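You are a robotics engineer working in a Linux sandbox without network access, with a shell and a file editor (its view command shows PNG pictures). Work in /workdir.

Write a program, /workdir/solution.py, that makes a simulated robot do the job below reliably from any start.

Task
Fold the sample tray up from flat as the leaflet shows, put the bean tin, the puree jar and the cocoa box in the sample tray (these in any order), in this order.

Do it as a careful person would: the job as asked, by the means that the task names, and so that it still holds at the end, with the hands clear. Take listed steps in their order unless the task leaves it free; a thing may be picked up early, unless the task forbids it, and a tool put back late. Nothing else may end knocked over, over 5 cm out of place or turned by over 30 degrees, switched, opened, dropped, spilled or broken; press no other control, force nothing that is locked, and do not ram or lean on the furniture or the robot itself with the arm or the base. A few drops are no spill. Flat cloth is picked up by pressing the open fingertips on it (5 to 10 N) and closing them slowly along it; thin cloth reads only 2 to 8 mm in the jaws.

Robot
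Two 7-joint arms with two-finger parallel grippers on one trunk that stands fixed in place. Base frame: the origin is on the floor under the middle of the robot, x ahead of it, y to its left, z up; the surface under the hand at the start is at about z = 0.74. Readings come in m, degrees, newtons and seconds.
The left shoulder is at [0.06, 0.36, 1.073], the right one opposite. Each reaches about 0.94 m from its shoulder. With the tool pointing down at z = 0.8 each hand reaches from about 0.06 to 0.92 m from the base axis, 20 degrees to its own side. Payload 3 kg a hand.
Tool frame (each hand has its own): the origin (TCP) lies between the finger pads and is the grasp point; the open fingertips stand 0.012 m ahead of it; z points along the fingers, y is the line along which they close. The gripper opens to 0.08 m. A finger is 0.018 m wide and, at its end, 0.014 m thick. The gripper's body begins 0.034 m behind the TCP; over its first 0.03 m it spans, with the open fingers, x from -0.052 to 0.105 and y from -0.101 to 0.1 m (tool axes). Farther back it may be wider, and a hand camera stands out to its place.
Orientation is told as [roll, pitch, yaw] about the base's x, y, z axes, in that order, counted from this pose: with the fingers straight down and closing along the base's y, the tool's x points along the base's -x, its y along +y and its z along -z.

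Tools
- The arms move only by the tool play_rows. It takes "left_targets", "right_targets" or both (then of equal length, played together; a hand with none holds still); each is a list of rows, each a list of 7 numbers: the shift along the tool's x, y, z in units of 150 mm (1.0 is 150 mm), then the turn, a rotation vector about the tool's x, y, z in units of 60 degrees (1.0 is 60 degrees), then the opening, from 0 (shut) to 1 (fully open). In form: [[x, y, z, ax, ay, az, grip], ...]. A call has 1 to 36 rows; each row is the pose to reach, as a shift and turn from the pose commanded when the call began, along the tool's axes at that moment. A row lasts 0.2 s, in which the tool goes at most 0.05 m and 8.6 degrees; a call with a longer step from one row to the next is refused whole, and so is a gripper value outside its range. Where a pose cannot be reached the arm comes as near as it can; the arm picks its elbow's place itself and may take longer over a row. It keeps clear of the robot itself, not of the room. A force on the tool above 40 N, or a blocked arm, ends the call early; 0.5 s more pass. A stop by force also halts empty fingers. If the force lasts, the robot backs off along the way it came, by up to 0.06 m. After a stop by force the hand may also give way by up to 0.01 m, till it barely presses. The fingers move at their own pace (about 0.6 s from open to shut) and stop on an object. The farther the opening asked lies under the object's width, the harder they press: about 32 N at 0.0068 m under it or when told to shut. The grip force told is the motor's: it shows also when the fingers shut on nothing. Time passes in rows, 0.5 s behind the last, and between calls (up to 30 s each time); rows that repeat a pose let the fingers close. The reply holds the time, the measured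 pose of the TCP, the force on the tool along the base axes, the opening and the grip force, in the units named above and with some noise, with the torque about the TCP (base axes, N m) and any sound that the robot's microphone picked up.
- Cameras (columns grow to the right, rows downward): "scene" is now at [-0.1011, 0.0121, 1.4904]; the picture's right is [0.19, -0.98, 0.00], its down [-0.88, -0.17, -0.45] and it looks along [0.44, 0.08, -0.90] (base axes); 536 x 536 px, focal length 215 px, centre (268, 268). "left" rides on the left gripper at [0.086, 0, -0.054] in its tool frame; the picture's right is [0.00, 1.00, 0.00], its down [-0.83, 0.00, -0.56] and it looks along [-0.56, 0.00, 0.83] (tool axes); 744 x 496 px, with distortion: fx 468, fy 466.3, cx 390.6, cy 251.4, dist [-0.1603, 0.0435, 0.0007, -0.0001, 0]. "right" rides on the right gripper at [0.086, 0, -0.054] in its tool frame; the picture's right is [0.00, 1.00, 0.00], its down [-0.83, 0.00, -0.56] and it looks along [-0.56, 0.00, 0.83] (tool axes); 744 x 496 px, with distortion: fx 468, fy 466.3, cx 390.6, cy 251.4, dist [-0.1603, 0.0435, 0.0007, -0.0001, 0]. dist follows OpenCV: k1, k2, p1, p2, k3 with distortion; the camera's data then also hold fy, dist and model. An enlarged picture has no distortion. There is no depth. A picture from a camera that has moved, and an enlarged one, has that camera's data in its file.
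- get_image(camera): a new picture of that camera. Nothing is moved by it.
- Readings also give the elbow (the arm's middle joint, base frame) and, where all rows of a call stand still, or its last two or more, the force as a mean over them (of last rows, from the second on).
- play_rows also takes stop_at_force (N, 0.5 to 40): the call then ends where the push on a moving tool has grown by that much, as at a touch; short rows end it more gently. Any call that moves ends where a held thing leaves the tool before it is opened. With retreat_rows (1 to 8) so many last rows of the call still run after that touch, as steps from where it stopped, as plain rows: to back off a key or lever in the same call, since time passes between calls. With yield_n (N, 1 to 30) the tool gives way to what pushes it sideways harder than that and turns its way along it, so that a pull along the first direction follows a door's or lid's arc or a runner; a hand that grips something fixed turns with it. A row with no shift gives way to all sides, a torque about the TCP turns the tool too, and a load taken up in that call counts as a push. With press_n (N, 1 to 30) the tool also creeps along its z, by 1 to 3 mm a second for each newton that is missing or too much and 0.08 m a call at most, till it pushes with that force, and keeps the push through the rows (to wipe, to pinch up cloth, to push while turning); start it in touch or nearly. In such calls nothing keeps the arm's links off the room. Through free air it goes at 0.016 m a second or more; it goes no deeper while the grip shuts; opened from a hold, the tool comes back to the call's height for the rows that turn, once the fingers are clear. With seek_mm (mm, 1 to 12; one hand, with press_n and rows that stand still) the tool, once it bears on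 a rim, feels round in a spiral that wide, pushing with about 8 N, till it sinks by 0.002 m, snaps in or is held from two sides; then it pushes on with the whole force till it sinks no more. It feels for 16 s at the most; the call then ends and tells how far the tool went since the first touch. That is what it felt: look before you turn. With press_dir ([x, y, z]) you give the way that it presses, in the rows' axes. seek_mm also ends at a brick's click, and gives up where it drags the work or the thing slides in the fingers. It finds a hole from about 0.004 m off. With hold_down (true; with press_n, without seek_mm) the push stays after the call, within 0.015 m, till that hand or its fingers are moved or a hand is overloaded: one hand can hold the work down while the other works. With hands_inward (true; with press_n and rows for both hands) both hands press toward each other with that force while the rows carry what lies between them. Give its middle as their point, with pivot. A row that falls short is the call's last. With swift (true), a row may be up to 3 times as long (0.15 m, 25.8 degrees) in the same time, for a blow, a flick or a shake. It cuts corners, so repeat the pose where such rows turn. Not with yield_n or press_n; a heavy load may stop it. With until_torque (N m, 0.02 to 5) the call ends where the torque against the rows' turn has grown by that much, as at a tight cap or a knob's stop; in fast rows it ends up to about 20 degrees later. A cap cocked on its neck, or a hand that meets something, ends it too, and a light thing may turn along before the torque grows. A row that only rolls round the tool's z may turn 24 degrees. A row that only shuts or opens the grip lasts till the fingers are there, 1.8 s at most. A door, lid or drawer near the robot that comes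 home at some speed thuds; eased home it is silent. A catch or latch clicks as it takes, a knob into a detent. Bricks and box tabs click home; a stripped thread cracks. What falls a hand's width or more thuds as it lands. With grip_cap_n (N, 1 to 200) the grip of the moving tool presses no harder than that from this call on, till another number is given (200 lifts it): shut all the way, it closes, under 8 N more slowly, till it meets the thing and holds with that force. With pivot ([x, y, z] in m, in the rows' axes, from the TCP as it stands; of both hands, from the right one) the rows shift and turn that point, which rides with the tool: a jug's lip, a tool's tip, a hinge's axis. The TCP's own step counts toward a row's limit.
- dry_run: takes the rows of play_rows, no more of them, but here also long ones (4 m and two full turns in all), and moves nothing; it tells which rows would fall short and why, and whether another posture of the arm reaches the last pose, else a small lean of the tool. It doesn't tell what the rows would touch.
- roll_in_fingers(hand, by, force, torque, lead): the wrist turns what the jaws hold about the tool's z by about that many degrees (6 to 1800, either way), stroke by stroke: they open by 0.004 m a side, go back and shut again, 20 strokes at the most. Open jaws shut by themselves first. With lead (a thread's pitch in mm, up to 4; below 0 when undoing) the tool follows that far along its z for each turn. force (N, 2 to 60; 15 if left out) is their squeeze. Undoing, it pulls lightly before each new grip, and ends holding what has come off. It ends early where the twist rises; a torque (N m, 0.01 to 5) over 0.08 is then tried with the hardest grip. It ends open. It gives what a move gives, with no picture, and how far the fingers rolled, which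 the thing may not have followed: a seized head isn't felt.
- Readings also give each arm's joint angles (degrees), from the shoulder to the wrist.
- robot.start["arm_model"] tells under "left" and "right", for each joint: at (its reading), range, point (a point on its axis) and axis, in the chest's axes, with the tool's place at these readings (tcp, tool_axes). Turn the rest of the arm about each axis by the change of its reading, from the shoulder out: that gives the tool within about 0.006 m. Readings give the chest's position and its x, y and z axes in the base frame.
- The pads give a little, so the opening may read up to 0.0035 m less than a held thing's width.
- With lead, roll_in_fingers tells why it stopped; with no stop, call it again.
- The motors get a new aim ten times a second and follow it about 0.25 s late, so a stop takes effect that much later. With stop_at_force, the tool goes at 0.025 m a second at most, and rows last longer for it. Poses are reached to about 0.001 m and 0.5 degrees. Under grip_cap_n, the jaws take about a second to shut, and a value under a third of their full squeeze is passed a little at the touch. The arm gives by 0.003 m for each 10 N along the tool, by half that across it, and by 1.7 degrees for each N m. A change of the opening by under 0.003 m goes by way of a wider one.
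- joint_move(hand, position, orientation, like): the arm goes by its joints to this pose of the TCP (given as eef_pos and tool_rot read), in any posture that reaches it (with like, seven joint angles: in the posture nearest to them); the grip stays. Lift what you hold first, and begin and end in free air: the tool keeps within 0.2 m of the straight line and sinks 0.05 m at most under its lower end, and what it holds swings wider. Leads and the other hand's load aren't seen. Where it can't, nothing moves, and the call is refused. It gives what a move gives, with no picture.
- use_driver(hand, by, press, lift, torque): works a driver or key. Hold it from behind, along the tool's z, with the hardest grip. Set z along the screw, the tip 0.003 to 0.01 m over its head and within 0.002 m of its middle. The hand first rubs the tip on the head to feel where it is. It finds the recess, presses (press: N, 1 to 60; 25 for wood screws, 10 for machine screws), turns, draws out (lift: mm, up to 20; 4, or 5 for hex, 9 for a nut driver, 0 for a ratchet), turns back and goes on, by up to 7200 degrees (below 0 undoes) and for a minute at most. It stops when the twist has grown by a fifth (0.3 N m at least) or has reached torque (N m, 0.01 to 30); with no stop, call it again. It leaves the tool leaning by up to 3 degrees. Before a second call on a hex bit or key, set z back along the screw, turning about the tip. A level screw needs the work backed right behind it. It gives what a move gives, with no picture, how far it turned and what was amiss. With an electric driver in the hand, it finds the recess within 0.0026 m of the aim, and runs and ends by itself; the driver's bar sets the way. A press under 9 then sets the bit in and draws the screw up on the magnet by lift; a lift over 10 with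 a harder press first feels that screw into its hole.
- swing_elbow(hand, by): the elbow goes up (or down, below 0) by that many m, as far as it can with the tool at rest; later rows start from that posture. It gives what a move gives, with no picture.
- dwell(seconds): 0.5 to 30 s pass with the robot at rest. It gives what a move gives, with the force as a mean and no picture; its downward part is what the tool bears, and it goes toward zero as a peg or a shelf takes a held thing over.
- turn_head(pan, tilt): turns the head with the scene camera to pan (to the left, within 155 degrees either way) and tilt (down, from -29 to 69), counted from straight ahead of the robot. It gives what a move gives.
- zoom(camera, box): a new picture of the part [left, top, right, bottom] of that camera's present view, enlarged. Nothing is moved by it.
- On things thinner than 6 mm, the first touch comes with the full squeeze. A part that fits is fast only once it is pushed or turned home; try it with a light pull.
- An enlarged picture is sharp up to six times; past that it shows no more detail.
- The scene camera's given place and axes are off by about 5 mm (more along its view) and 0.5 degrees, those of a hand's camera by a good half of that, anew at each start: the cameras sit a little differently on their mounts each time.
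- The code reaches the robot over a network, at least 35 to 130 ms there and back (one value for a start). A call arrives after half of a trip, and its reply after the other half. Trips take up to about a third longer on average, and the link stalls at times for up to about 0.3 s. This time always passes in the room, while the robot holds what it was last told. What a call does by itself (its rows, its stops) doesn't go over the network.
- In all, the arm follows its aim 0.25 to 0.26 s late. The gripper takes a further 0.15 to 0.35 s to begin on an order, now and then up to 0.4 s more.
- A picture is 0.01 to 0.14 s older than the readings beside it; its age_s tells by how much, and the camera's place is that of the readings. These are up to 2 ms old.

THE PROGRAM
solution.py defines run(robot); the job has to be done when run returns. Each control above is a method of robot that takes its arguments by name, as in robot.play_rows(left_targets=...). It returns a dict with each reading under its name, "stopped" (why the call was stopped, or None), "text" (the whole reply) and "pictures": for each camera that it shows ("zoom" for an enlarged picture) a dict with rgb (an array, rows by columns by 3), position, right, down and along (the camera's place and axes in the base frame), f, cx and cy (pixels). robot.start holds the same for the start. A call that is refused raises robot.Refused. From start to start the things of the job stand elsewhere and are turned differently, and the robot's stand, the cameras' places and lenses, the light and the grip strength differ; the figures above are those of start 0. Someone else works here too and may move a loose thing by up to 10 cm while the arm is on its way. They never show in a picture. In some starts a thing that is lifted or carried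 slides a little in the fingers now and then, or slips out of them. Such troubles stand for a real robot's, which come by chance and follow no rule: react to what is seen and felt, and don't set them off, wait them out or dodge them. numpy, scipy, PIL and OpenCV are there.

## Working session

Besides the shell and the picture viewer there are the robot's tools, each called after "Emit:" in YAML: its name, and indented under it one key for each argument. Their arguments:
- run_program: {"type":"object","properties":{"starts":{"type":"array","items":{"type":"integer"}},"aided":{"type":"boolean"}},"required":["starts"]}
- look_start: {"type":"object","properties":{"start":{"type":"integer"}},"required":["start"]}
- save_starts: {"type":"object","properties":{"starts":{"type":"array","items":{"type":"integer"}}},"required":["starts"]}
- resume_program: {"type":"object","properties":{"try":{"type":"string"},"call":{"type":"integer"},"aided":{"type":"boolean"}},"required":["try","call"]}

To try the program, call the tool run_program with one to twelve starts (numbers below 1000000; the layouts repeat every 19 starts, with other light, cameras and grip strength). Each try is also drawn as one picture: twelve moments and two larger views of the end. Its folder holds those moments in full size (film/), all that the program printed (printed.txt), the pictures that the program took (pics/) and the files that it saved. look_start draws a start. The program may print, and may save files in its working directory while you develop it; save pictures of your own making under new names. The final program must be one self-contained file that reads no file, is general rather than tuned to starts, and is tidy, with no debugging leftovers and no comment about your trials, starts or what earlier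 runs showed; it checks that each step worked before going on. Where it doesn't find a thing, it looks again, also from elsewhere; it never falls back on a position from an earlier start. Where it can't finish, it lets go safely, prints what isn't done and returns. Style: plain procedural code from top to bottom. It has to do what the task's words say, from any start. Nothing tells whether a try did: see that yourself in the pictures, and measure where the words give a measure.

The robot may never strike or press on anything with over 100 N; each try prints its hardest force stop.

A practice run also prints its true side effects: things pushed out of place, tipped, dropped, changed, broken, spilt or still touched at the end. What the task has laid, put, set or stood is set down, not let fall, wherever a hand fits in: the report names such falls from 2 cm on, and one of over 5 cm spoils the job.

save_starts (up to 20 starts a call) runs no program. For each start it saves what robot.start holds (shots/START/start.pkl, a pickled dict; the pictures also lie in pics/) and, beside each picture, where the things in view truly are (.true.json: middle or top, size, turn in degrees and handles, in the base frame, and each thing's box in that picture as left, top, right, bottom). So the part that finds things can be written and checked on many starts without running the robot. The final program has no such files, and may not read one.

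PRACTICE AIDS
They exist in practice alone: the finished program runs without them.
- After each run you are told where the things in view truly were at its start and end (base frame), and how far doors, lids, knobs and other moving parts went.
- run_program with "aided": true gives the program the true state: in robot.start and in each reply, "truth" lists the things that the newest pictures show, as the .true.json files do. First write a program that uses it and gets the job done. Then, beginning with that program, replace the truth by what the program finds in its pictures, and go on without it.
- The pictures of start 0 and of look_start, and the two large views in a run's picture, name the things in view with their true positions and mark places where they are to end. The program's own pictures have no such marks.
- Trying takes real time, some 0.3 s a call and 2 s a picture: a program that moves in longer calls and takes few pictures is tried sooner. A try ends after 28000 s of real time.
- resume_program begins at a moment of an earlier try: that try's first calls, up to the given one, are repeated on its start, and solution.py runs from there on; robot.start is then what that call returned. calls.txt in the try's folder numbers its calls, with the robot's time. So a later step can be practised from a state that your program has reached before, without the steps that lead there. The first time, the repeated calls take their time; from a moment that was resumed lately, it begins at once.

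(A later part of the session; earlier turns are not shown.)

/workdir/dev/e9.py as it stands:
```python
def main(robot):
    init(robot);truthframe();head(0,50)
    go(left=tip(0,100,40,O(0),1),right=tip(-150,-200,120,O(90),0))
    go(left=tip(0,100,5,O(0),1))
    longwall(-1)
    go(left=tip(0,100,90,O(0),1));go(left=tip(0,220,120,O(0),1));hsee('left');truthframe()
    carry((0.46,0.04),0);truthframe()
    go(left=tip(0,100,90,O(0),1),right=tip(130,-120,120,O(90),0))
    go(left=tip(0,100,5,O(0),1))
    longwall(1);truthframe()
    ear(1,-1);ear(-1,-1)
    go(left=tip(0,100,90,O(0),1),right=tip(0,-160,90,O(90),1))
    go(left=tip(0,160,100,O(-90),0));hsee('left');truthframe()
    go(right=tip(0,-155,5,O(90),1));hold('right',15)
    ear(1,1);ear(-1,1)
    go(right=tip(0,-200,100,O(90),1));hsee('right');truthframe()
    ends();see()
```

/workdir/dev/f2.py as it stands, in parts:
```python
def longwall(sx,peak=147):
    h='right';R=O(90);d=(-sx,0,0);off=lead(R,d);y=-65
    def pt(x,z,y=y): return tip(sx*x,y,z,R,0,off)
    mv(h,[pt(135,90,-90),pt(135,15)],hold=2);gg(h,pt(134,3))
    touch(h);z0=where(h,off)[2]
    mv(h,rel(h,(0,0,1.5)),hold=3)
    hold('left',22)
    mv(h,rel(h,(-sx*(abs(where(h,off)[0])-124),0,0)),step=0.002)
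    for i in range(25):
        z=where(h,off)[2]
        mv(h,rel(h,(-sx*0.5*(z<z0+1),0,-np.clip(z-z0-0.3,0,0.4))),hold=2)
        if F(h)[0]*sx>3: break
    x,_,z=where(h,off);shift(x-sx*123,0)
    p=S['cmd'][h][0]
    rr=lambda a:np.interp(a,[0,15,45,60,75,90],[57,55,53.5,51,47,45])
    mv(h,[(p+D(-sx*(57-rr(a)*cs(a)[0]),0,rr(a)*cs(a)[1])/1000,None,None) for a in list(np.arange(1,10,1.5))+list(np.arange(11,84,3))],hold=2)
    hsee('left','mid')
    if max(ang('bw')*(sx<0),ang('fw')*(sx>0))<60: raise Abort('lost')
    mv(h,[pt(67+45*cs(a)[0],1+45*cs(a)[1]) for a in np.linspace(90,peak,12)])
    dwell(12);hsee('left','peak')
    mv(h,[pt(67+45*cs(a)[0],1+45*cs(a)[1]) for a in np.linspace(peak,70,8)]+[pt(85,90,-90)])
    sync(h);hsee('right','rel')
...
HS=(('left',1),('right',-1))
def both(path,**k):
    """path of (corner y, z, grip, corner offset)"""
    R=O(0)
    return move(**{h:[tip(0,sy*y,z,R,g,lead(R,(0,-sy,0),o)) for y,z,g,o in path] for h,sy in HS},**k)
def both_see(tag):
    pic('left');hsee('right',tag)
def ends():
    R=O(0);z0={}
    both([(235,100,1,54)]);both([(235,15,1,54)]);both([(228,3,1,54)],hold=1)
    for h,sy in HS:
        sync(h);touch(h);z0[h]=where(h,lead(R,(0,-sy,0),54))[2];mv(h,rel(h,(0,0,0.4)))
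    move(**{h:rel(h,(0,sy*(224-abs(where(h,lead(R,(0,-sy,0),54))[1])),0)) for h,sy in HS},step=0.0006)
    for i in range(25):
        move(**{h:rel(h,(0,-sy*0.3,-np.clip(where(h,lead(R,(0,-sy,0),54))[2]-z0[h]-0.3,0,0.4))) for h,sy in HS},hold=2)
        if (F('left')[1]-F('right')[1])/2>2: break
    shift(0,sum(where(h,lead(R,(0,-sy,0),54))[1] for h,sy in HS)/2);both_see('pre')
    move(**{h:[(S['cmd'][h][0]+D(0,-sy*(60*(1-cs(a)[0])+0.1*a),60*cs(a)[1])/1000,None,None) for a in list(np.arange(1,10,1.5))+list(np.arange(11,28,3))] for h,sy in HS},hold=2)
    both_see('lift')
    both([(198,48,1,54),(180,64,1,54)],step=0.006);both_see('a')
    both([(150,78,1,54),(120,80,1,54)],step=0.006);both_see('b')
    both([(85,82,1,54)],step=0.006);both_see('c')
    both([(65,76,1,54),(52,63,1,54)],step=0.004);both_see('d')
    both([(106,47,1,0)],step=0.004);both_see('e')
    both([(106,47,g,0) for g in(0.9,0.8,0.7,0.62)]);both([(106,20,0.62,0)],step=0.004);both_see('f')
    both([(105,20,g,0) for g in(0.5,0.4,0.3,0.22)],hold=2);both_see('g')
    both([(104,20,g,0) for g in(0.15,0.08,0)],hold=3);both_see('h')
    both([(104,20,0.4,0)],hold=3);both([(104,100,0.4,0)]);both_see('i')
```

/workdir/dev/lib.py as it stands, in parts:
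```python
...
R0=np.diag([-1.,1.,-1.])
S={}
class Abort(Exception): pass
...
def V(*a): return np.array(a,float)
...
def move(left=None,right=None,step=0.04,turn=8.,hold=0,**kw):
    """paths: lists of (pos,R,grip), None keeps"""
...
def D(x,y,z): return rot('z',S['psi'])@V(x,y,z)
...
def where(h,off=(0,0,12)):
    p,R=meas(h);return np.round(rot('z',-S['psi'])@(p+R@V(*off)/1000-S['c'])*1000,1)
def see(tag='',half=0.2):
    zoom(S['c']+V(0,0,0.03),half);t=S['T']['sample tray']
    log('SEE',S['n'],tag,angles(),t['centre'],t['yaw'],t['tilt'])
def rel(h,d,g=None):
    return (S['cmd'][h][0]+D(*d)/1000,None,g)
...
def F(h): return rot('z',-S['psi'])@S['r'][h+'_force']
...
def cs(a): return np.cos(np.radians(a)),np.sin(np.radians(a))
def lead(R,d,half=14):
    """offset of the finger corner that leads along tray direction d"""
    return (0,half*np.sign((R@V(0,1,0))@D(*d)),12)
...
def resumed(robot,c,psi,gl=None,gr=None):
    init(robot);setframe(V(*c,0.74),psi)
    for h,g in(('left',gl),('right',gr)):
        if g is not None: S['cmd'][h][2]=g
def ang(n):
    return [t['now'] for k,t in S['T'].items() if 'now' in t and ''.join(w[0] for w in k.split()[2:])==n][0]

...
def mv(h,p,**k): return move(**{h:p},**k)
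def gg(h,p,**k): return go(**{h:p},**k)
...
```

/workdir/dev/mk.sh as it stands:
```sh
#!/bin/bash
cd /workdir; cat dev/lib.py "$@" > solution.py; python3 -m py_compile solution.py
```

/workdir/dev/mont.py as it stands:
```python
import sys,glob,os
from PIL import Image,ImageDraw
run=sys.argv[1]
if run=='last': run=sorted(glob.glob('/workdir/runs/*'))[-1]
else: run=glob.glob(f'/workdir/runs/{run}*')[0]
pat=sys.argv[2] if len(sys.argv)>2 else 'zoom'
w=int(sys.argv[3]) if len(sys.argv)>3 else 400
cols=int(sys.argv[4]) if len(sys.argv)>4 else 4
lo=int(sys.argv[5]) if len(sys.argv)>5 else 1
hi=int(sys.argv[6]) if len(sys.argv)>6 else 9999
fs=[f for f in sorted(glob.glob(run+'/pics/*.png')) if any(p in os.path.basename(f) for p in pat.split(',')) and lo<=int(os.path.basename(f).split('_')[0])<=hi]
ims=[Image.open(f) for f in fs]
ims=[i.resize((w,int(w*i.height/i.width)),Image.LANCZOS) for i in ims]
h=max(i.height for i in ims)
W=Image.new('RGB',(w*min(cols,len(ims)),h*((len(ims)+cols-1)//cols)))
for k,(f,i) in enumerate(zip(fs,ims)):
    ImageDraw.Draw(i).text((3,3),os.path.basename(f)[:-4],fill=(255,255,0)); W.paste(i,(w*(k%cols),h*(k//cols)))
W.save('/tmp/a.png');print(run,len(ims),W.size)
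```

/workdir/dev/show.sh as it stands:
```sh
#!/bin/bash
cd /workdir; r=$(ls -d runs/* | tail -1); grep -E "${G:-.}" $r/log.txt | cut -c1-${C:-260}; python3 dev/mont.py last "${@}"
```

Emit:
run_program:
  starts: [0]
  aided: true

```text
start 0: the program ran to its end; ended at 34 s after 24 calls; force stops 0; side effects: sample tray is still touched; sample tray right side is still touched; picture: runs/026_start0/film.png
truly, at the start (base frame, m): sample tray middle [0.496, 0.041, 0.741], turned 84.0 degrees; bean tin middle [0.476, 0.354, 0.765], turned 27.0 degrees; sample tray inside top [0.492, 0.041, 0.742], turned 84.0 degrees; puree jar middle [0.576, -0.257, 0.764], turned 158.0 degrees; cocoa box middle [0.36, -0.274, 0.763], turned -75.0 degrees; sample tray left front ear middle [0.574, -0.101, 0.741], turned to 0.0 degrees (shut 90.0, open 0.0); sample tray left inner wall middle [0.474, -0.154, 0.741], turned to 0.0 degrees (shut 90.0, open 0.0); sample tray left wall top middle [0.478, -0.123, 0.741], turned to 0.0 degrees (shut 90.0, open 0.0); sample tray left outer wall middle [0.481, -0.093, 0.741], turned to 0.0 degrees (shut 90.0, open 0.0); sample tray right outer wall middle [0.51, 0.175, 0.741], turned to 0.0 degrees (shut 90.0, open 0.0); sample tray right wall top middle [0.514, 0.205, 0.741], turned to 0.0 degrees (shut 90.0, open 0.0); sample tray right front ear middle [0.603, 0.163, 0.741], turned to 0.0 degrees (shut 90.0, open 0.0); sample tray right inner wall middle [0.517, 0.235, 0.741], turned to 0.0 degrees (shut 90.0, open 0.0); sample tray right back ear middle [0.418, 0.183, 0.741], turned to 0.0 degrees (shut 90.0, open 0.0); sample tray front wall middle [0.59, 0.031, 0.741], turned to 0.0 degrees (shut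 90.0, open 0.0); sample tray back wall middle [0.402, 0.051, 0.741], turned to 0.0 degrees (shut 90.0, open 0.0)
truly, at the end (base frame, m): sample tray middle [0.497, 0.04, 0.741], turned 84.0 degrees; bean tin middle [0.476, 0.354, 0.765], turned 27.0 degrees; sample tray inside top [0.493, 0.041, 0.742], turned 84.0 degrees; puree jar middle [0.576, -0.257, 0.764], turned 158.0 degrees; cocoa box middle [0.36, -0.274, 0.763], turned -75.0 degrees; sample tray right outer wall middle [0.511, 0.174, 0.741], turned to -0.0 degrees (shut 90.0, open 0.0); sample tray right wall top middle [0.514, 0.205, 0.741], turned to 0.4 degrees (shut 90.0, open 0.0); sample tray back wall middle [0.403, 0.05, 0.741], turned to 0.5 degrees (shut 90.0, open 0.0); sample tray left back ear middle [0.391, -0.082, 0.741], turned to 0.0 degrees (shut 90.0, open 0.0); sample tray right inner wall middle [0.518, 0.235, 0.741], turned to -0.0 degrees (shut 90.0, open 0.0); sample tray right back ear middle [0.419, 0.182, 0.741], turned to 0.0 degrees (shut 90.0, open 0.0); sample tray right front ear middle [0.604, 0.163, 0.741], turned to 0.0 degrees (shut 90.0, open 0.0); sample tray left outer wall middle [0.483, -0.094, 0.741], turned to 0.0 degrees (shut 90.0, open 0.0); sample tray front wall middle [0.591, 0.03, 0.741], turned to 0.0 degrees (shut 90.0, open 0.0); sample tray left inner wall middle [0.477, -0.154, 0.741], turned to -0.0 degrees (shut 90.0, open 0.0); leaflet middle [0.806, 0.039, 0.873], turned -94.0 degrees
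truly, parts that move: sample tray left front ear turns from 90 (shut) to 0 (open) degrees: 0 at the start, 0 to 0 on the way, -0 at the end; sample tray left inner wall turns from 90 (shut) to 0 (open) degrees: 0 at the start, 0 to 0 on the way, -0 at the end; sample tray left wall top turns from 90 (shut) to 0 (open) degrees: 0 at the start, 0 to 0 on the way, -0 at the end; sample tray left outer wall turns from 90 (shut) to 0 (open) degrees: 0 at the start, 0 to 0 on the way, 0 at the end; sample tray right outer wall turns from 90 (shut) to 0 (open) degrees: 0 at the start, 0 to 0 on the way, -0 at the end; sample tray right wall top turns from 90 (shut) to 0 (open) degrees: 0 at the start, 0 to 0.4 on the way, 0.4 at the end; sample tray right front ear turns from 90 (shut) to 0 (open) degrees: 0 at the start, 0 to 0 on the way, 0 at the end; sample tray right inner wall turns from 90 (shut) to 0 (open) degrees: 0 at the start, 0 to 0 on the way, -0 at the end
```

```bash
cd /workdir; G='SEE|ABORT|frame|shift|sound|reach' C=400 dev/show.sh left,right,zoom 300 6; tail -5 $(ls -d runs/*|tail -1)/log.txt
```

```text
frame [0.496 0.041 0.74] -6.1252
shift 1.1 0.0
SEE 21 mid  [0.497 0.04 0.741] 84.0 0
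ABORT lost
SEE 24   [0.497 0.04 0.741] 84.0 0
/workdir/runs/026_start0 4 (1200, 300)
shift 1.1 0.0
#20 r [-85.9 -65.7 46.1] e1.0 F [-0.5 -0.8 1.3] g0.0
SEE 21 mid  [0.497 0.04 0.741] 84.0 0
ABORT lost
SEE 24   [0.497 0.04 0.741] 84.0 0
```

```bash
cd /workdir; cut -c1-110 runs/026_start0/log.txt | sed -n 4,24p
```

```text
#5 r [-147.6 -66.7 16.3] e2.6 F [-0.0 -0.6 0.0] g0.0
#6 r [-147.2 -66.4 4.0] e1.9 F [0.7 -0.2 0.3] g0.0
#7 r [-146.8 -65.8 0.2] e11.2 F [1.3 0.8 0.7] g0.0 stopped in row 8
#8 r [-146.7 -65.8 1.3] e0.4 F [-0.1 -0.9 0.1] g0.0
#9 l [-0.9 102.2 2.5] e11.6 F [-0.5 0.6 -0.6] g79.8 stopped in row 5
#10 l [-0.6 102.0 2.0] e0.6 F [-8.1 3.6 22.0] g80.0
#11 r [-138.3 -65.7 1.6] e0.5 F [-0.6 0.1 0.3] g0.0
#12 r [-138.4 -65.7 1.7] e0.7 F [0.0 -0.4 0.5] g0.0
#13 r [-138.4 -65.7 1.7] e1.0 F [0.3 -0.6 0.7] g0.0
#14 r [-138.0 -65.7 1.1] e0.6 F [-0.1 -0.4 0.8] g0.0
#15 r [-137.5 -65.7 0.3] e0.3 F [0.2 -0.5 0.4] g0.0
#16 r [-137.5 -65.7 0.3] e0.7 F [-1.1 -0.4 0.9] g0.0
#17 r [-136.9 -65.6 0.6] e0.8 F [0.3 -0.8 0.7] g0.0
#18 r [-136.7 -65.5 0.4] e1.0 F [-2.5 -0.2 1.8] g0.0
#19 r [-135.9 -65.5 0.3] e0.7 F [-3.2 -0.8 2.9] g0.0
shift 1.1 0.0
#20 r [-85.9 -65.7 46.1] e1.0 F [-0.5 -0.8 1.3] g0.0
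SEE 21 mid  [0.497 0.04 0.741] 84.0 0
ABORT lost
SEE 24   [0.497 0.04 0.741] 84.0 0
```

```bash
cd /workdir; python3 - <<'E'
s=open('dev/f2.py').read()
s=s.replace('''        mv(h,rel(h,(-sx*0.5*(z<z0+1),0,-np.clip(z-z0-0.3,0,0.4))),hold=2)
        if F(h)[0]*sx>3: break
''','''        mv(h,rel(h,(-sx*0.6*(z<z0+1),0,-0.4*(z>z0+0.6)+0.3*(F(h)[2]>1.5))),hold=2)
        if F(h)[0]*sx-0.8*max(F(h)[2],0)>3 and where(h,off)[2]<z0+0.8: break
''')
s=s.replace('''        move(**{h:rel(h,(0,-sy*0.3,-np.clip(where(h,lead(R,(0,-sy,0),54))[2]-z0[h]-0.3,0,0.4))) for h,sy in HS},hold=2)
        if (F('left')[1]-F('right')[1])/2>2: break
''','''        move(**{h:rel(h,(0,-sy*0.3,-0.4*(where(h,lead(R,(0,-sy,0),54))[2]>z0[h]+0.6)+0.3*(F(h)[2]>1.5))) for h,sy in HS},hold=2)
        if sum(sy*F(h)[1]-0.8*max(F(h)[2],0) for h,sy in HS)/2>2: break
''')
open('dev/f2.py','w').write(s)
E
dev/mk.sh dev/f2.py dev/e9.py
```

```text
(no output)
```

Emit:
run_program:
  starts: [0]
  aided: true

```text
start 0: the program ran to its end; ended at 244 s after 109 calls; force stops 1, the hardest at 47 N; side effects: sample tin is still touched; picture: runs/027_start0/film.png
truly, at the start (base frame, m): sample tray middle [0.496, 0.041, 0.741], turned 84.0 degrees; bean tin middle [0.476, 0.354, 0.765], turned 27.0 degrees; sample tray inside top [0.492, 0.041, 0.742], turned 84.0 degrees; puree jar middle [0.576, -0.257, 0.764], turned 158.0 degrees; cocoa box middle [0.36, -0.274, 0.763], turned -75.0 degrees; sample tray left front ear middle [0.574, -0.101, 0.741], turned to 0.0 degrees (shut 90.0, open 0.0); sample tray left inner wall middle [0.474, -0.154, 0.741], turned to 0.0 degrees (shut 90.0, open 0.0); sample tray left wall top middle [0.478, -0.123, 0.741], turned to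 0.0 degrees (shut 90.0, open 0.0); sample tray left outer wall middle [0.481, -0.093, 0.741], turned to 0.0 degrees (shut 90.0, open 0.0); sample tray right outer wall middle [0.51, 0.175, 0.741], turned to 0.0 degrees (shut 90.0, open 0.0); sample tray right wall top middle [0.514, 0.205, 0.741], turned to 0.0 degrees (shut 90.0, open 0.0); sample tray right front ear middle [0.603, 0.163, 0.741], turned to 0.0 degrees (shut 90.0, open 0.0); sample tray right inner wall middle [0.517, 0.235, 0.741], turned to 0.0 degrees (shut 90.0, open 0.0); sample tray right back ear middle [0.418, 0.183, 0.741], turned to 0.0 degrees (shut 90.0, open 0.0); sample tray front wall middle [0.59, 0.031, 0.741], turned to 0.0 degrees (shut 90.0, open 0.0); sample tray back wall middle [0.402, 0.051, 0.741], turned to 0.0 degrees (shut 90.0, open 0.0)
truly, at the end (base frame, m): sample tray middle [0.456, 0.041, 0.741], turned 90.0 degrees; bean tin middle [0.478, 0.357, 0.765], turned 31.0 degrees; sample tray inside top [0.452, 0.041, 0.742], turned 90.0 degrees; puree jar middle [0.576, -0.257, 0.764], turned 158.0 degrees; cocoa box middle [0.36, -0.274, 0.763], turned -75.0 degrees; sample tray left inner wall middle [0.457, -0.155, 0.741], turned to 0.0 degrees (shut 90.0, open 0.0); sample tray right inner wall middle [0.456, 0.236, 0.741], turned to -0.0 degrees (shut 90.0, open 0.0); sample tray left wall top middle [0.457, -0.125, 0.741], turned to 0.5 degrees (shut 90.0, open 0.0); sample tray right wall top middle [0.456, 0.206, 0.741], turned to 0.5 degrees (shut 90.0, open 0.0); sample tray left outer wall middle [0.457, -0.094, 0.741], turned to -0.0 degrees (shut 90.0, open 0.0); sample tray right outer wall middle [0.456, 0.175, 0.741], turned to -0.0 degrees (shut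 90.0, open 0.0); sample tray left back ear middle [0.416, -0.065, 0.772], turned to 85.8 degrees (shut 90.0, open 0.0); sample tray left front ear middle [0.497, -0.064, 0.772], turned to 86.8 degrees (shut 90.0, open 0.0); sample tray right back ear middle [0.415, 0.147, 0.772], turned to 84.8 degrees (shut 90.0, open 0.0); sample tray right front ear middle [0.496, 0.144, 0.772], turned to 89.4 degrees (shut 90.0, open 0.0); sample tray back wall middle [0.386, 0.04, 0.769], turned to 81.6 degrees (shut 90.0, open 0.0)
truly, parts that move: sample tray left front ear turns from 90 (shut) to 0 (open) degrees: 0 at the start, -13 to 146.6 on the way, 86.8 at the end; sample tray left inner wall turns from 90 (shut) to 0 (open) degrees: 0 at the start, 0 to 0 on the way, 0 at the end; sample tray left wall top turns from 90 (shut) to 0 (open) degrees: 0 at the start, 0 to 0.7 on the way, 0.5 at the end; sample tray left outer wall turns from 90 (shut) to 0 (open) degrees: 0 at the start, -0.1 to 0 on the way, -0 at the end; sample tray right outer wall turns from 90 (shut) to 0 (open) degrees: 0 at the start, 0 to 0 on the way, -0 at the end; sample tray right wall top turns from 90 (shut) to 0 (open) degrees: 0 at the start, 0 to 0.5 on the way, 0.5 at the end; sample tray right front ear turns from 90 (shut) to 0 (open) degrees: 0 at the start, -13 to 151.2 on the way, 89.4 at the end; sample tray right inner wall turns from 90 (shut) to 0 (open) degrees: 0 at the start, 0 to 0 on the way, -0 at the end
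```

```bash
cd /workdir; G='SEE|ABORT|frame|shift|sound|reach' C=400 dev/show.sh left,right,zoom 300 6; tail -5 $(ls -d runs/*|tail -1)/log.txt
```

```text
frame [0.496 0.041 0.74] -6.1252
shift 2.2 0.0
SEE 24 mid bw=82 [0.5 0.04 0.741] 85.0 0
SEE 27 peak bw=141 lbe=-7 rbe=-7 [0.5 0.04 0.741] 85.0 0
SEE 29 rel bw=84 [0.5 0.04 0.741] 85.0 0
SEE 32  bw=84 [0.499 0.04 0.741] 85.0 0
frame [0.499 0.04 0.74] -5.0727
frame [0.46 0.04 0.74] 0
SEE 41  bw=84 [0.458 0.041 0.741] 90.0 0
frame [0.458 0.041 0.74] 0.1358
shift -0.5 0.0
SEE 59 mid bw=84 fw=83 [0.458 0.041 0.741] 90.0 0
SEE 62 peak bw=84 fw=144 lfe=-13 rfe=-13 [0.458 0.04 0.741] 90.0 0
SEE 64 rel bw=84 fw=86 [0.458 0.04 0.741] 90.0 0
frame [0.458 0.04 0.74] -0.1358
SEE 69 peak bw=84 fw=83 lfe=146 [0.458 0.04 0.741] 90.0 0
SEE 72 rel bw=84 fw=81 lfe=87 [0.458 0.04 0.741] 90.0 0
SEE 77 peak bw=83 fw=81 lbe=144 lfe=87 [0.458 0.04 0.741] 90.0 0
SEE 80 rel bw=82 fw=81 lbe=86 lfe=87 [0.458 0.04 0.741] 90.0 0
SEE 83  bw=82 fw=81 lbe=86 lfe=87 [0.458 0.04 0.741] 90.0 0
frame [0.458 0.04 0.74] -0.1358
SEE 91 peak bw=82 fw=84 lbe=86 lfe=87 rfe=150 [0.456 0.041 0.741] 90.0 0
SEE 94 rel bw=82 fw=83 lbe=86 lfe=87 rfe=89 [0.456 0.041 0.741] 90.0 0
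SEE 99 peak bw=83 fw=83 lbe=86 lfe=87 rbe=142 rfe=89 [0.457 0.041 0.741] 90.0 0
SEE 102 rel bw=82 fw=83 lbe=86 lfe=87 rbe=85 rfe=89 [0.457 0.041 0.741] 90.0 0
SEE 104  bw=82 fw=83 lbe=86 lfe=87 rbe=85 rfe=89 [0.456 0.041 0.741] 90.0 0
frame [0.456 0.041 0.74] 0.1358
ABORT stopped in row 3 (left hand): the force on the tool passed its limit at 47 N (the readings are from after the stop); the commanded pose is now the measured one
SEE 109  bw=82 fw=83 lbe=86 lfe=87 rbe=85 rfe=89 [0.456 0.041 0.741] 90.0 0
/workdir/runs/027_start0 21 (1800, 1200)
frame [0.456 0.041 0.74] 0.1358
#105 l [2.0 289.5 97.7] e3.1 F [0.2 0.7 0.7] g79.8 r [0.1 -291.0 101.0] e2.2 F [0.3 -0.7 -0.7] g80.0
#106 l [5.4 289.9 49.9] e35.3 F [3.5 0.5 2.7] g79.6 r [1.1 -288.8 49.6] e34.6 F [2.8 -0.8 -1.3] g80.0 stopped in row 3
ABORT stopped in row 3 (left hand): the force on the tool passed its limit at 47 N (the readings are from after the stop); the commanded pose is now the measured one
SEE 109  bw=82 fw=83 lbe=86 lfe=87 rbe=85 rfe=89 [0.456 0.041 0.741] 90.0 0
```

```bash
cd /workdir; cat > dev/e10.py <<'E'
def main(robot):
    resumed(robot,(0.456,0.041),0.1,0,1)
    h='left';a=V(0.476,0.354,0.772);b=V(0.476,0.53,0.772);u=V(0,0,0.1)
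    gg(h,(a+u,R0,1));gg(h,(a,R0,1));mv(h,(None,None,0),hold=3,grip_cap_n=20)
    mv(h,[(a+u/10,R0,0),(b+u/10,R0,0)]);gg(h,(b,R0,0));mv(h,(None,None,1),hold=3,grip_cap_n=200);gg(h,(b+u,R0,1))
    ends();see()
E
dev/mk.sh dev/f2.py dev/e10.py
```

```text
(no output)
```

Emit:
resume_program:
  try: "027_start0"
  call: 104
  aided: true

```text
start 0: the program ran to its end; ended at 301 s after 56 calls; force stops 0; side effects: none; picture: runs/028_start0/film.png
truly, at the start (base frame, m): sample tray middle [0.496, 0.041, 0.741], turned 84.0 degrees; bean tin middle [0.476, 0.354, 0.765], turned 27.0 degrees; sample tray inside top [0.492, 0.041, 0.742], turned 84.0 degrees; puree jar middle [0.576, -0.257, 0.764], turned 158.0 degrees; cocoa box middle [0.36, -0.274, 0.763], turned -75.0 degrees; sample tray left front ear middle [0.574, -0.101, 0.741], turned to 0.0 degrees (shut 90.0, open 0.0); sample tray left inner wall middle [0.474, -0.154, 0.741], turned to 0.0 degrees (shut 90.0, open 0.0); sample tray left wall top middle [0.478, -0.123, 0.741], turned to 0.0 degrees (shut 90.0, open 0.0); sample tray left outer wall middle [0.481, -0.093, 0.741], turned to 0.0 degrees (shut 90.0, open 0.0); sample tray right outer wall middle [0.51, 0.175, 0.741], turned to 0.0 degrees (shut 90.0, open 0.0); sample tray right wall top middle [0.514, 0.205, 0.741], turned to 0.0 degrees (shut 90.0, open 0.0); sample tray right front ear middle [0.603, 0.163, 0.741], turned to 0.0 degrees (shut 90.0, open 0.0); sample tray right inner wall middle [0.517, 0.235, 0.741], turned to 0.0 degrees (shut 90.0, open 0.0); sample tray right back ear middle [0.418, 0.183, 0.741], turned to 0.0 degrees (shut 90.0, open 0.0); sample tray front wall middle [0.59,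 0.031, 0.741], turned to 0.0 degrees (shut 90.0, open 0.0); sample tray back wall middle [0.402, 0.051, 0.741], turned to 0.0 degrees (shut 90.0, open 0.0)
truly, at the end (base frame, m): sample tray middle [0.456, 0.039, 0.741], turned 90.0 degrees; bean tin middle [0.479, 0.53, 0.765], turned 27.0 degrees; sample tray inside top [0.452, 0.039, 0.742], turned 90.0 degrees; puree jar middle [0.576, -0.257, 0.764], turned 158.0 degrees; cocoa box middle [0.36, -0.274, 0.763], turned -75.0 degrees; sample tray right front ear middle [0.497, 0.144, 0.772], turned to 88.3 degrees (shut 90.0, open 0.0); sample tray right back ear middle [0.416, 0.146, 0.772], turned to 84.9 degrees (shut 90.0, open 0.0); sample tray left front ear middle [0.496, -0.066, 0.772], turned to 86.9 degrees (shut 90.0, open 0.0); sample tray left back ear middle [0.415, -0.066, 0.772], turned to 86.0 degrees (shut 90.0, open 0.0); sample tray right outer wall middle [0.456, 0.174, 0.741], turned to 0.1 degrees (shut 90.0, open 0.0); sample tray left outer wall middle [0.456, -0.095, 0.741], turned to 0.1 degrees (shut 90.0, open 0.0); sample tray right wall top middle [0.457, 0.205, 0.741], turned to -1.5 degrees (shut 90.0, open 0.0); sample tray left wall top middle [0.456, -0.126, 0.741], turned to -1.5 degrees (shut 90.0, open 0.0); sample tray right inner wall middle [0.457, 0.234, 0.75], turned to 19.8 degrees (shut 90.0, open 0.0); sample tray left inner wall middle [0.456, -0.155, 0.75], turned to 19.1 degrees (shut 90.0, open 0.0); sample tray front wall middle [0.526, 0.039, 0.769], turned to 82.7 degrees (shut 90.0, open 0.0)
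truly, parts that move: sample tray left front ear turns from 90 (shut) to 0 (open) degrees: 0 at the start, -13 to 146.6 on the way, 86.9 at the end; sample tray left inner wall turns from 90 (shut) to 0 (open) degrees: 0 at the start, 0 to 19.1 on the way, 19.1 at the end; sample tray left wall top turns from 90 (shut) to 0 (open) degrees: 0 at the start, -1.5 to 14.1 on the way, -1.5 at the end; sample tray left outer wall turns from 90 (shut) to 0 (open) degrees: 0 at the start, -0.1 to 0.1 on the way, 0.1 at the end; sample tray right outer wall turns from 90 (shut) to 0 (open) degrees: 0 at the start, 0 to 0.1 on the way, 0.1 at the end; sample tray right wall top turns from 90 (shut) to 0 (open) degrees: 0 at the start, -1.5 to 14 on the way, -1.5 at the end; sample tray right front ear turns from 90 (shut) to 0 (open) degrees: 0 at the start, -13 to 151.2 on the way, 88.3 at the end; sample tray right inner wall turns from 90 (shut) to 0 (open) degrees: 0 at the start, 0 to 19.8 on the way, 19.8 at the end
```

```bash
cd /workdir; G='.' C=170 dev/show.sh left,zoom 400 4 | tail -52
```

```text
frame [0.456 0.041 0.74] 0.1
#1 l [21.1 312.5 116.8] e3.3 F [-0.2 0.1 1.0] g79.6
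#2 l [18.6 312.5 21.9] e2.8 F [-0.7 -0.2 -0.6] g79.6
#3 l [18.6 312.5 21.9] e0.0 F [-0.9 -0.6 0.2] g50.1
#4 l [21.2 488.7 30.0] e0.5 F [-0.0 -0.8 -1.0] g50.1
#5 l [21.4 489.0 21.7] e1.8 F [-1.2 0.7 5.1] g50.1
#6 l [21.5 488.9 21.7] e0.1 F [-0.3 -0.2 -0.2] g80.1
#7 l [21.4 488.9 118.7] e1.4 F [0.2 0.1 0.7] g80.1
#8 l [0.4 288.0 98.9] e1.5 F [-0.4 0.0 -0.5] g80.1 r [-0.4 -290.7 100.7] e1.9 F [0.0 0.0 -0.7] g80.1
#9 l [-1.5 288.5 13.7] e2.0 F [-0.1 -0.1 -0.3] g80.1 r [-1.0 -291.1 17.8] e3.6 F [-0.6 -0.1 0.2] g80.1
#10 l [-0.8 281.8 3.5] e1.0 F [0.0 0.2 -0.5] g80.1 r [-0.2 -283.5 5.6] e3.0 F [0.2 -0.4 -0.9] g80.1
#11 l [0.1 282.8 0.6] e12.2 F [0.8 -0.2 -1.0] g80.1 stopped in row 8
#12 l [0.1 282.8 0.5] e0.5 F [-0.6 0.2 -0.1] g80.1
#13 r [-0.5 -283.7 0.3] e9.8 F [-1.0 0.0 0.5] g80.1 stopped in row 1
#14 r [-0.5 -283.6 0.3] e0.4 F [-0.4 0.9 0.1] g80.1
#15 l [-0.1 278.2 0.6] e0.5 F [0.7 -0.0 0.1] g80.1 r [-0.0 -278.1 0.5] e0.5 F [0.5 -0.1 -0.7] g80.1
#16 l [-0.1 278.2 0.7] e0.6 F [0.6 0.2 0.0] g80.1 r [-0.1 -278.2 0.4] e0.6 F [-0.4 0.6 0.0] g80.1
#17 l [0.1 277.2 0.7] e0.4 F [0.3 0.7 -0.4] g80.0 r [-0.3 -277.3 0.5] e0.4 F [0.1 -1.0 -0.7] g80.0
#18 l [0.1 277.2 0.7] e0.3 F [0.1 0.2 -0.2] g80.0 r [-0.3 -277.3 0.5] e0.3 F [1.3 -1.2 0.4] g80.0
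#19 l [0.1 277.2 0.7] e0.5 F [0.4 1.3 0.1] g80.0 r [-0.3 -277.2 0.5] e0.4 F [-0.0 -0.8 0.3] g80.0
#20 l [0.1 277.0 0.7] e0.5 F [0.5 2.6 0.1] g79.7 r [-0.3 -277.0 0.5] e0.5 F [-0.4 -2.1 -0.3] g79.7
shift 0.0 0.0
SEE 22 pre bw=82 fw=83 lbe=86 lfe=87 rbe=85 rfe=89 [0.456 0.041 0.741] 90.0 0
#23 l [0.4 269.5 27.7] e1.7 F [-1.1 5.2 2.1] g78.8 r [-0.1 -269.6 27.9] e1.9 F [-0.6 -5.9 2.9] g79.1
SEE 25 lift bw=82 fw=83 lbe=86 lfe=87 liw=14 lwt=14 rbe=85 rfe=89 riw=14 rwt=14 [0.457 0.041 0.741] 90.0 0
#26 l [0.1 234.0 63.7] e0.3 F [0.1 -0.0 0.4] g79.9 r [-0.0 -234.5 64.6] e0.8 F [-0.4 -0.1 1.0] g80.0
SEE 28 a bw=82 fw=83 lbe=86 lfe=87 liw=19 lwt=-2 rbe=85 rfe=89 riw=20 rwt=-2 [0.457 0.039 0.741] 90.0 0
#29 l [-0.3 174.5 79.5] e0.8 F [0.6 0.7 0.6] g79.9 r [-0.6 -173.9 79.6] e0.7 F [-0.2 0.7 -0.6] g80.0
SEE 31 b bw=82 fw=83 lbe=86 lfe=87 liw=19 lwt=-2 rbe=85 rfe=89 riw=20 rwt=-2 [0.457 0.039 0.741] 90.0 0
#32 l [-0.4 138.8 81.2] e0.9 F [0.4 0.7 0.3] g79.9 r [-0.1 -139.3 82.1] e0.3 F [0.0 1.0 -0.8] g80.0
SEE 34 c bw=82 fw=83 lbe=86 lfe=87 liw=19 lwt=-2 rbe=85 rfe=89 riw=20 rwt=-2 [0.457 0.039 0.741] 90.0 0
#35 l [0.1 105.8 63.0] e0.2 F [0.2 0.8 0.6] g79.9 r [0.6 -106.5 63.5] e0.9 F [-0.2 0.6 0.3] g80.0
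SEE 37 d bw=82 fw=83 lbe=86 lfe=87 liw=19 lwt=-2 rbe=85 rfe=89 riw=20 rwt=-2 [0.457 0.039 0.741] 90.0 0
#38 l [0.7 106.3 46.0] e1.2 F [-0.2 0.1 -0.4] g79.9 r [0.2 -105.6 47.5] e0.7 F [-0.2 0.9 0.1] g80.0
SEE 40 e bw=82 fw=83 lbe=86 lfe=87 liw=19 lwt=-2 rbe=85 rfe=89 riw=20 rwt=-2 [0.457 0.039 0.741] 90.0 0
#41 l [0.8 106.3 46.1] e1.2 F [-0.6 0.3 0.7] g50.1 r [0.2 -105.5 47.4] e0.7 F [-0.2 0.7 -0.2] g49.9
#42 l [0.7 106.3 19.2] e1.1 F [0.1 0.3 0.0] g50.1 r [0.4 -106.3 19.9] e0.5 F [-0.4 -0.1 -0.8] g49.9
SEE 44 f bw=82 fw=83 lbe=86 lfe=87 liw=19 lwt=-2 rbe=85 rfe=89 riw=20 rwt=-2 [0.457 0.039 0.741] 90.0 0
#45 l [0.5 105.2 19.4] e0.8 F [0.6 0.5 -0.1] g17.8 r [0.8 -104.8 20.3] e0.9 F [0.2 -0.2 0.2] g18.0
SEE 47 g bw=82 fw=83 lbe=86 lfe=87 liw=19 lwt=-2 rbe=85 rfe=89 riw=20 rwt=-2 [0.457 0.039 0.741] 90.0 0
#48 l [0.5 103.6 19.4] e0.9 F [0.0 0.4 0.1] g1.7 r [-0.0 -104.3 20.4] e0.5 F [-0.5 0.8 1.2] g1.6
SEE 50 h bw=82 fw=83 lbe=91 lfe=91 liw=19 lwt=-2 rbe=88 rfe=88 riw=20 rwt=-2 [0.456 0.04 0.741] 90.0 0
#51 l [0.5 103.6 19.4] e0.9 F [0.0 0.2 -0.7] g31.8 r [-0.0 -104.3 20.4] e0.5 F [0.6 0.4 0.2] g31.5
#52 l [1.6 103.4 99.5] e1.8 F [-0.1 0.8 -0.1] g31.8 r [2.2 -105.9 101.6] e3.3 F [-0.2 -0.1 0.0] g31.5
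SEE 54 i bw=82 fw=83 lbe=86 lfe=87 liw=19 lwt=-2 rbe=85 rfe=88 riw=20 rwt=-2 [0.456 0.039 0.741] 90.0 0
SEE 56  bw=82 fw=83 lbe=86 lfe=87 liw=19 lwt=-2 rbe=85 rfe=88 riw=20 rwt=-2 [0.456 0.039 0.741] 90.0 0
/workdir/runs/028_start0 12 (1600, 1200)
```

```bash
cd /workdir; python3 - <<'E'
s=open('dev/f2.py').read()
a=s.index("    move(**{h:[(S['cmd'][h][0]+D(0,-sy*(60");b=s.index("    both([(106,47,1,0)]")
s=s[:a]+'''    rr=lambda a:np.interp(a,[0,15,45,60,75],[60,58.3,56,54,50])
    move(**{h:[(S['cmd'][h][0]+D(0,-sy*(60-rr(a)*cs(a)[0]),rr(a)*cs(a)[1])/1000,None,None) for a in list(np.arange(1,10,1.5))+list(np.arange(12,76,3))] for h,sy in HS},hold=2)
    both_see('lift')
    if ang('liw')+ang('lwt')<40: raise Abort('lost')
    both([(161,62,1,54),(140,76,1,54)],step=0.005);both_see('a')
    both([(110,80,1,54)],step=0.005);both_see('b')
    both([(85,78,1,54)],step=0.005);both_see('c')
    both([(65,72,1,54),(52,63,1,54)],step=0.004);both_see('d')
'''+s[b:]
open('dev/f2.py','w').write(s)
E
cat > dev/e10.py <<'E'
def main(robot):
    resumed(robot,(0.456,0.041),0.1,1,1)
    ends();see()
E
dev/mk.sh dev/f2.py dev/e10.py; sed -n '110,112p' runs/028_start0/calls.txt; head -2 runs/028_start0/calls.txt; tail -1 runs/028_start0/calls.txt
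```

```text
110 251.4 s play_rows
111 252.8 s play_rows
112 255.7 s play_rows
1 1.2 s turn_head
2 1.3 s get_image
160 301.4 s zoom
```

Emit:
resume_program:
  try: "028_start0"
  call: 111
  aided: true

```text
start 0: the program ran to its end; ended at 307 s after 50 calls; force stops 0; side effects: sample tray right inner is still touched; sample tray left inner is still touched; sample tray right roll is still touched; picture: runs/029_start0/film.png
truly, at the start (base frame, m): sample tray middle [0.496, 0.041, 0.741], turned 84.0 degrees; bean tin middle [0.476, 0.354, 0.765], turned 27.0 degrees; sample tray inside top [0.492, 0.041, 0.742], turned 84.0 degrees; puree jar middle [0.576, -0.257, 0.764], turned 158.0 degrees; cocoa box middle [0.36, -0.274, 0.763], turned -75.0 degrees; sample tray left front ear middle [0.574, -0.101, 0.741], turned to 0.0 degrees (shut 90.0, open 0.0); sample tray left inner wall middle [0.474, -0.154, 0.741], turned to 0.0 degrees (shut 90.0, open 0.0); sample tray left wall top middle [0.478, -0.123, 0.741], turned to 0.0 degrees (shut 90.0, open 0.0); sample tray left outer wall middle [0.481, -0.093, 0.741], turned to 0.0 degrees (shut 90.0, open 0.0); sample tray right outer wall middle [0.51, 0.175, 0.741], turned to 0.0 degrees (shut 90.0, open 0.0); sample tray right wall top middle [0.514, 0.205, 0.741], turned to 0.0 degrees (shut 90.0, open 0.0); sample tray right front ear middle [0.603, 0.163, 0.741], turned to 0.0 degrees (shut 90.0, open 0.0); sample tray right inner wall middle [0.517, 0.235, 0.741], turned to 0.0 degrees (shut 90.0, open 0.0); sample tray right back ear middle [0.418, 0.183, 0.741], turned to 0.0 degrees (shut 90.0, open 0.0); sample tray front wall middle [0.59, 0.031, 0.741], turned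 to 0.0 degrees (shut 90.0, open 0.0); sample tray back wall middle [0.402, 0.051, 0.741], turned to 0.0 degrees (shut 90.0, open 0.0)
truly, at the end (base frame, m): sample tray middle [0.447, 0.04, 0.817], turned 90.0 degrees; bean tin middle [0.48, 0.53, 0.765], turned 27.0 degrees; puree jar middle [0.576, -0.257, 0.764], turned 158.0 degrees; cocoa box middle [0.36, -0.274, 0.763], turned -75.0 degrees; sample tray right outer wall middle [0.458, 0.146, 0.844], turned to 89.5 degrees (shut 90.0, open 0.0); sample tray left outer wall middle [0.459, -0.066, 0.844], turned to 89.3 degrees (shut 90.0, open 0.0); sample tray right inner wall middle [0.46, 0.134, 0.849], turned to 121.2 degrees (shut 90.0, open 0.0); sample tray left inner wall middle [0.461, -0.053, 0.849], turned to 120.4 degrees (shut 90.0, open 0.0); sample tray left back ear middle [0.423, -0.064, 0.86], turned to 89.5 degrees (shut 90.0, open 0.0); sample tray right back ear middle [0.422, 0.144, 0.86], turned to 89.5 degrees (shut 90.0, open 0.0); sample tray back wall middle [0.395, 0.04, 0.87], turned to 84.7 degrees (shut 90.0, open 0.0); sample tray front wall middle [0.521, 0.041, 0.817], turned to 84.7 degrees (shut 90.0, open 0.0); leaflet middle [0.806, 0.039, 0.873], turned -94.0 degrees
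truly, parts that move: sample tray left front ear turns from 90 (shut) to 0 (open) degrees: 0 at the start, 0 to 86.8 on the way, 86.7 at the end; sample tray left inner wall turns from 90 (shut) to 0 (open) degrees: 0 at the start, 0 to 138.6 on the way, 120.4 at the end; sample tray left wall top turns from 90 (shut) to 0 (open) degrees: 0 at the start, 0 to 53.4 on the way, 39.1 at the end; sample tray left outer wall turns from 90 (shut) to 0 (open) degrees: 0 at the start, 0 to 90.5 on the way, 89.3 at the end; sample tray right outer wall turns from 90 (shut) to 0 (open) degrees: 0 at the start, 0 to 90.5 on the way, 89.5 at the end; sample tray right wall top turns from 90 (shut) to 0 (open) degrees: 0 at the start, 0 to 54.1 on the way, 39.8 at the end; sample tray right front ear turns from 90 (shut) to 0 (open) degrees: 0 at the start, 0 to 89.4 on the way, 89.3 at the end; sample tray right inner wall turns from 90 (shut) to 0 (open) degrees: 0 at the start, 0 to 137.9 on the way, 121.2 at the end
```

```bash
cd /workdir; G='.' C=170 dev/show.sh left,zoom 400 4 | tail -31
```

```text
#10 l [0.3 277.3 0.3] e0.7 F [-0.0 -0.4 0.5] g79.8 r [-0.5 -277.8 0.4] e0.6 F [0.3 0.9 0.4] g80.1
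#11 l [0.5 276.6 0.4] e0.8 F [-0.4 1.7 0.0] g79.9 r [-0.5 -278.1 0.4] e1.1 F [-0.3 -2.2 0.4] g79.7
#12 l [0.4 277.1 0.5] e0.6 F [0.2 0.7 0.8] g79.8 r [-0.5 -277.3 0.4] e0.7 F [0.1 -2.0 -0.2] g79.6
#13 l [0.4 277.1 0.5] e0.8 F [0.0 1.5 0.5] g79.8 r [-0.5 -277.4 0.4] e1.0 F [-0.3 -1.9 0.4] g79.6
#14 l [0.4 276.8 0.5] e0.8 F [0.4 3.2 0.0] g79.6 r [-0.6 -277.3 0.8] e1.1 F [0.4 -3.9 0.4] g79.6
shift 0.0 -0.25
SEE 16 pre bw=82 fw=83 lbe=86 lfe=87 rbe=85 rfe=89 [0.456 0.041 0.741] 90.0 0
#17 l [0.5 229.2 49.1] e0.3 F [-0.8 0.6 0.5] g80.0 r [-0.3 -229.0 49.6] e0.7 F [-1.2 -1.3 1.5] g79.9
SEE 19 lift bw=82 fw=83 lbe=86 lfe=87 liw=72 lwt=11 rbe=85 rfe=89 riw=72 rwt=11 [0.456 0.041 0.741] 90.0 0
#20 l [-0.2 194.0 76.2] e0.3 F [-0.6 0.5 0.4] g80.0 r [-0.5 -194.8 76.4] e1.0 F [-0.2 -1.1 -0.2] g79.9
SEE 22 a bw=82 fw=83 lbe=86 lfe=87 liw=76 low=31 lwt=11 rbe=85 rfe=89 riw=76 row=26 rwt=11 [0.455 0.038 0.742] 90.0 1
#23 l [0.2 163.7 78.8] e1.2 F [0.0 0.6 0.3] g80.0 r [0.1 -163.8 79.6] e0.4 F [0.7 -0.9 0.5] g79.9
SEE 25 b bw=82 fw=83 lbe=86 lfe=87 liw=82 low=50 lwt=10 rbe=85 rfe=89 riw=81 row=47 rwt=11 [0.456 0.038 0.741] 90.0 0
#26 l [0.3 138.2 77.8] e0.8 F [-1.3 1.0 0.6] g80.0 r [0.3 -139.3 78.8] e0.9 F [-0.7 -0.9 0.1] g79.9
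SEE 28 c bw=82 fw=83 lbe=86 lfe=87 liw=80 low=68 lwt=10 rbe=85 rfe=89 riw=81 row=65 rwt=10 [0.456 0.037 0.741] 91.0 0
#29 l [0.8 106.1 63.1] e0.8 F [-1.1 0.4 1.0] g80.1 r [-0.0 -106.3 63.5] e0.6 F [-0.5 -0.3 0.7] g79.9
SEE 31 d bw=81 fw=83 lbe=90 lfe=87 liw=80 low=90 lwt=10 rbe=90 rfe=89 riw=82 row=90 rwt=9 [0.456 0.038 0.741] 90.0 0
#32 l [-0.7 105.1 45.8] e1.6 F [-1.1 0.0 0.7] g80.1 r [0.2 -106.2 48.0] e1.1 F [0.5 -0.8 0.7] g80.0
SEE 34 e bw=81 fw=83 lbe=90 lfe=87 liw=101 low=90 lwt=11 rbe=90 rfe=89 riw=105 row=90 rwt=10 [0.456 0.038 0.741] 90.0 0
#35 l [-0.4 104.3 47.5] e1.8 F [-0.8 -4.1 2.1] g50.1 r [0.2 -105.0 48.4] e1.6 F [0.0 4.9 1.7] g49.9
#36 l [0.6 104.7 20.3] e1.5 F [-0.9 -1.1 1.9] g49.5 r [0.4 -105.9 21.1] e1.2 F [-0.1 0.7 1.6] g49.3
SEE 38 f bw=84 fw=84 lbe=90 lfe=87 liw=139 low=90 lwt=12 rbe=90 rfe=89 riw=138 row=90 rwt=15 [0.456 0.039 0.741] 90.0 0
#39 l [-0.3 103.8 19.9] e1.3 F [0.8 -3.9 0.1] g18.3 r [-0.2 -104.9 20.4] e0.4 F [0.3 3.4 -0.1] g17.7
SEE 41 g bw=85 fw=85 lbe=90 lfe=87 liw=130 low=90 lwt=41 rbe=90 rfe=89 riw=130 row=90 rwt=44 [0.455 0.039 0.745] 90.0 1
#42 l [0.1 102.7 20.4] e1.3 F [0.8 -3.4 0.4] g5.7 r [0.1 -104.3 20.2] e0.4 F [-0.8 3.5 -0.9] g5.5
SEE 44 h bw=85 fw=85 lbe=90 lfe=87 liw=126 low=90 lwt=53 rbe=90 rfe=89 riw=125 row=90 rwt=54 [0.456 0.04 0.746] 90.0 1
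#45 l [0.0 102.6 20.0] e1.4 F [0.6 -1.1 -0.4] g31.7 r [-0.2 -104.3 19.9] e0.4 F [-0.2 0.4 -0.1] g31.9
#46 l [0.0 103.7 98.9] e1.1 F [0.1 -0.4 -1.2] g31.8 r [0.4 -104.0 99.8] e0.5 F [0.2 1.6 -1.2] g32.3
SEE 48 i bw=85 fw=85 lbe=90 lfe=87 liw=120 low=89 lwt=39 rbe=90 rfe=89 riw=121 row=90 rwt=40 [0.447 0.04 0.817] 90.0 23
SEE 50  bw=85 fw=85 lbe=90 lfe=87 liw=120 low=89 lwt=39 rbe=90 rfe=89 riw=121 row=90 rwt=40 [0.447 0.04 0.817] 90.0 23
/workdir/runs/029_start0 12 (1600, 1200)
```

```bash
cd /workdir; cat > dev/e11.py <<'E'
def main(robot):
    resumed(robot,(0.456,0.0395),0.1,1,1)
    both([(104.5,35,1,0)],step=0.004);both_see('e')
    both([(104.5,z,g,0) for z,g in((30,0.9),(26,0.8),(23,0.68),(20,0.55),(19,0.42),(18,0.3),(18,0.22),(18,0.15))],hold=3);both_see('f')
    both([(104,18,0.09,0)],hold=4);both_see('g')
    for z in(16,14.5,13,11.5,10):
        both([(104,z,0.09,0)],step=0.0005,hold=2);both_see(z)
        if F('left')[2]>12: break
    both([(104,z,0,0)],hold=4);both_see('pinch')
    both([(104,z,0.5,0)],hold=4);both_see('open')
    both([(104,z+6,0.5,0)],hold=2);both_see('up')
E
dev/mk.sh dev/f2.py dev/e11.py
```

```text
(no output)
```

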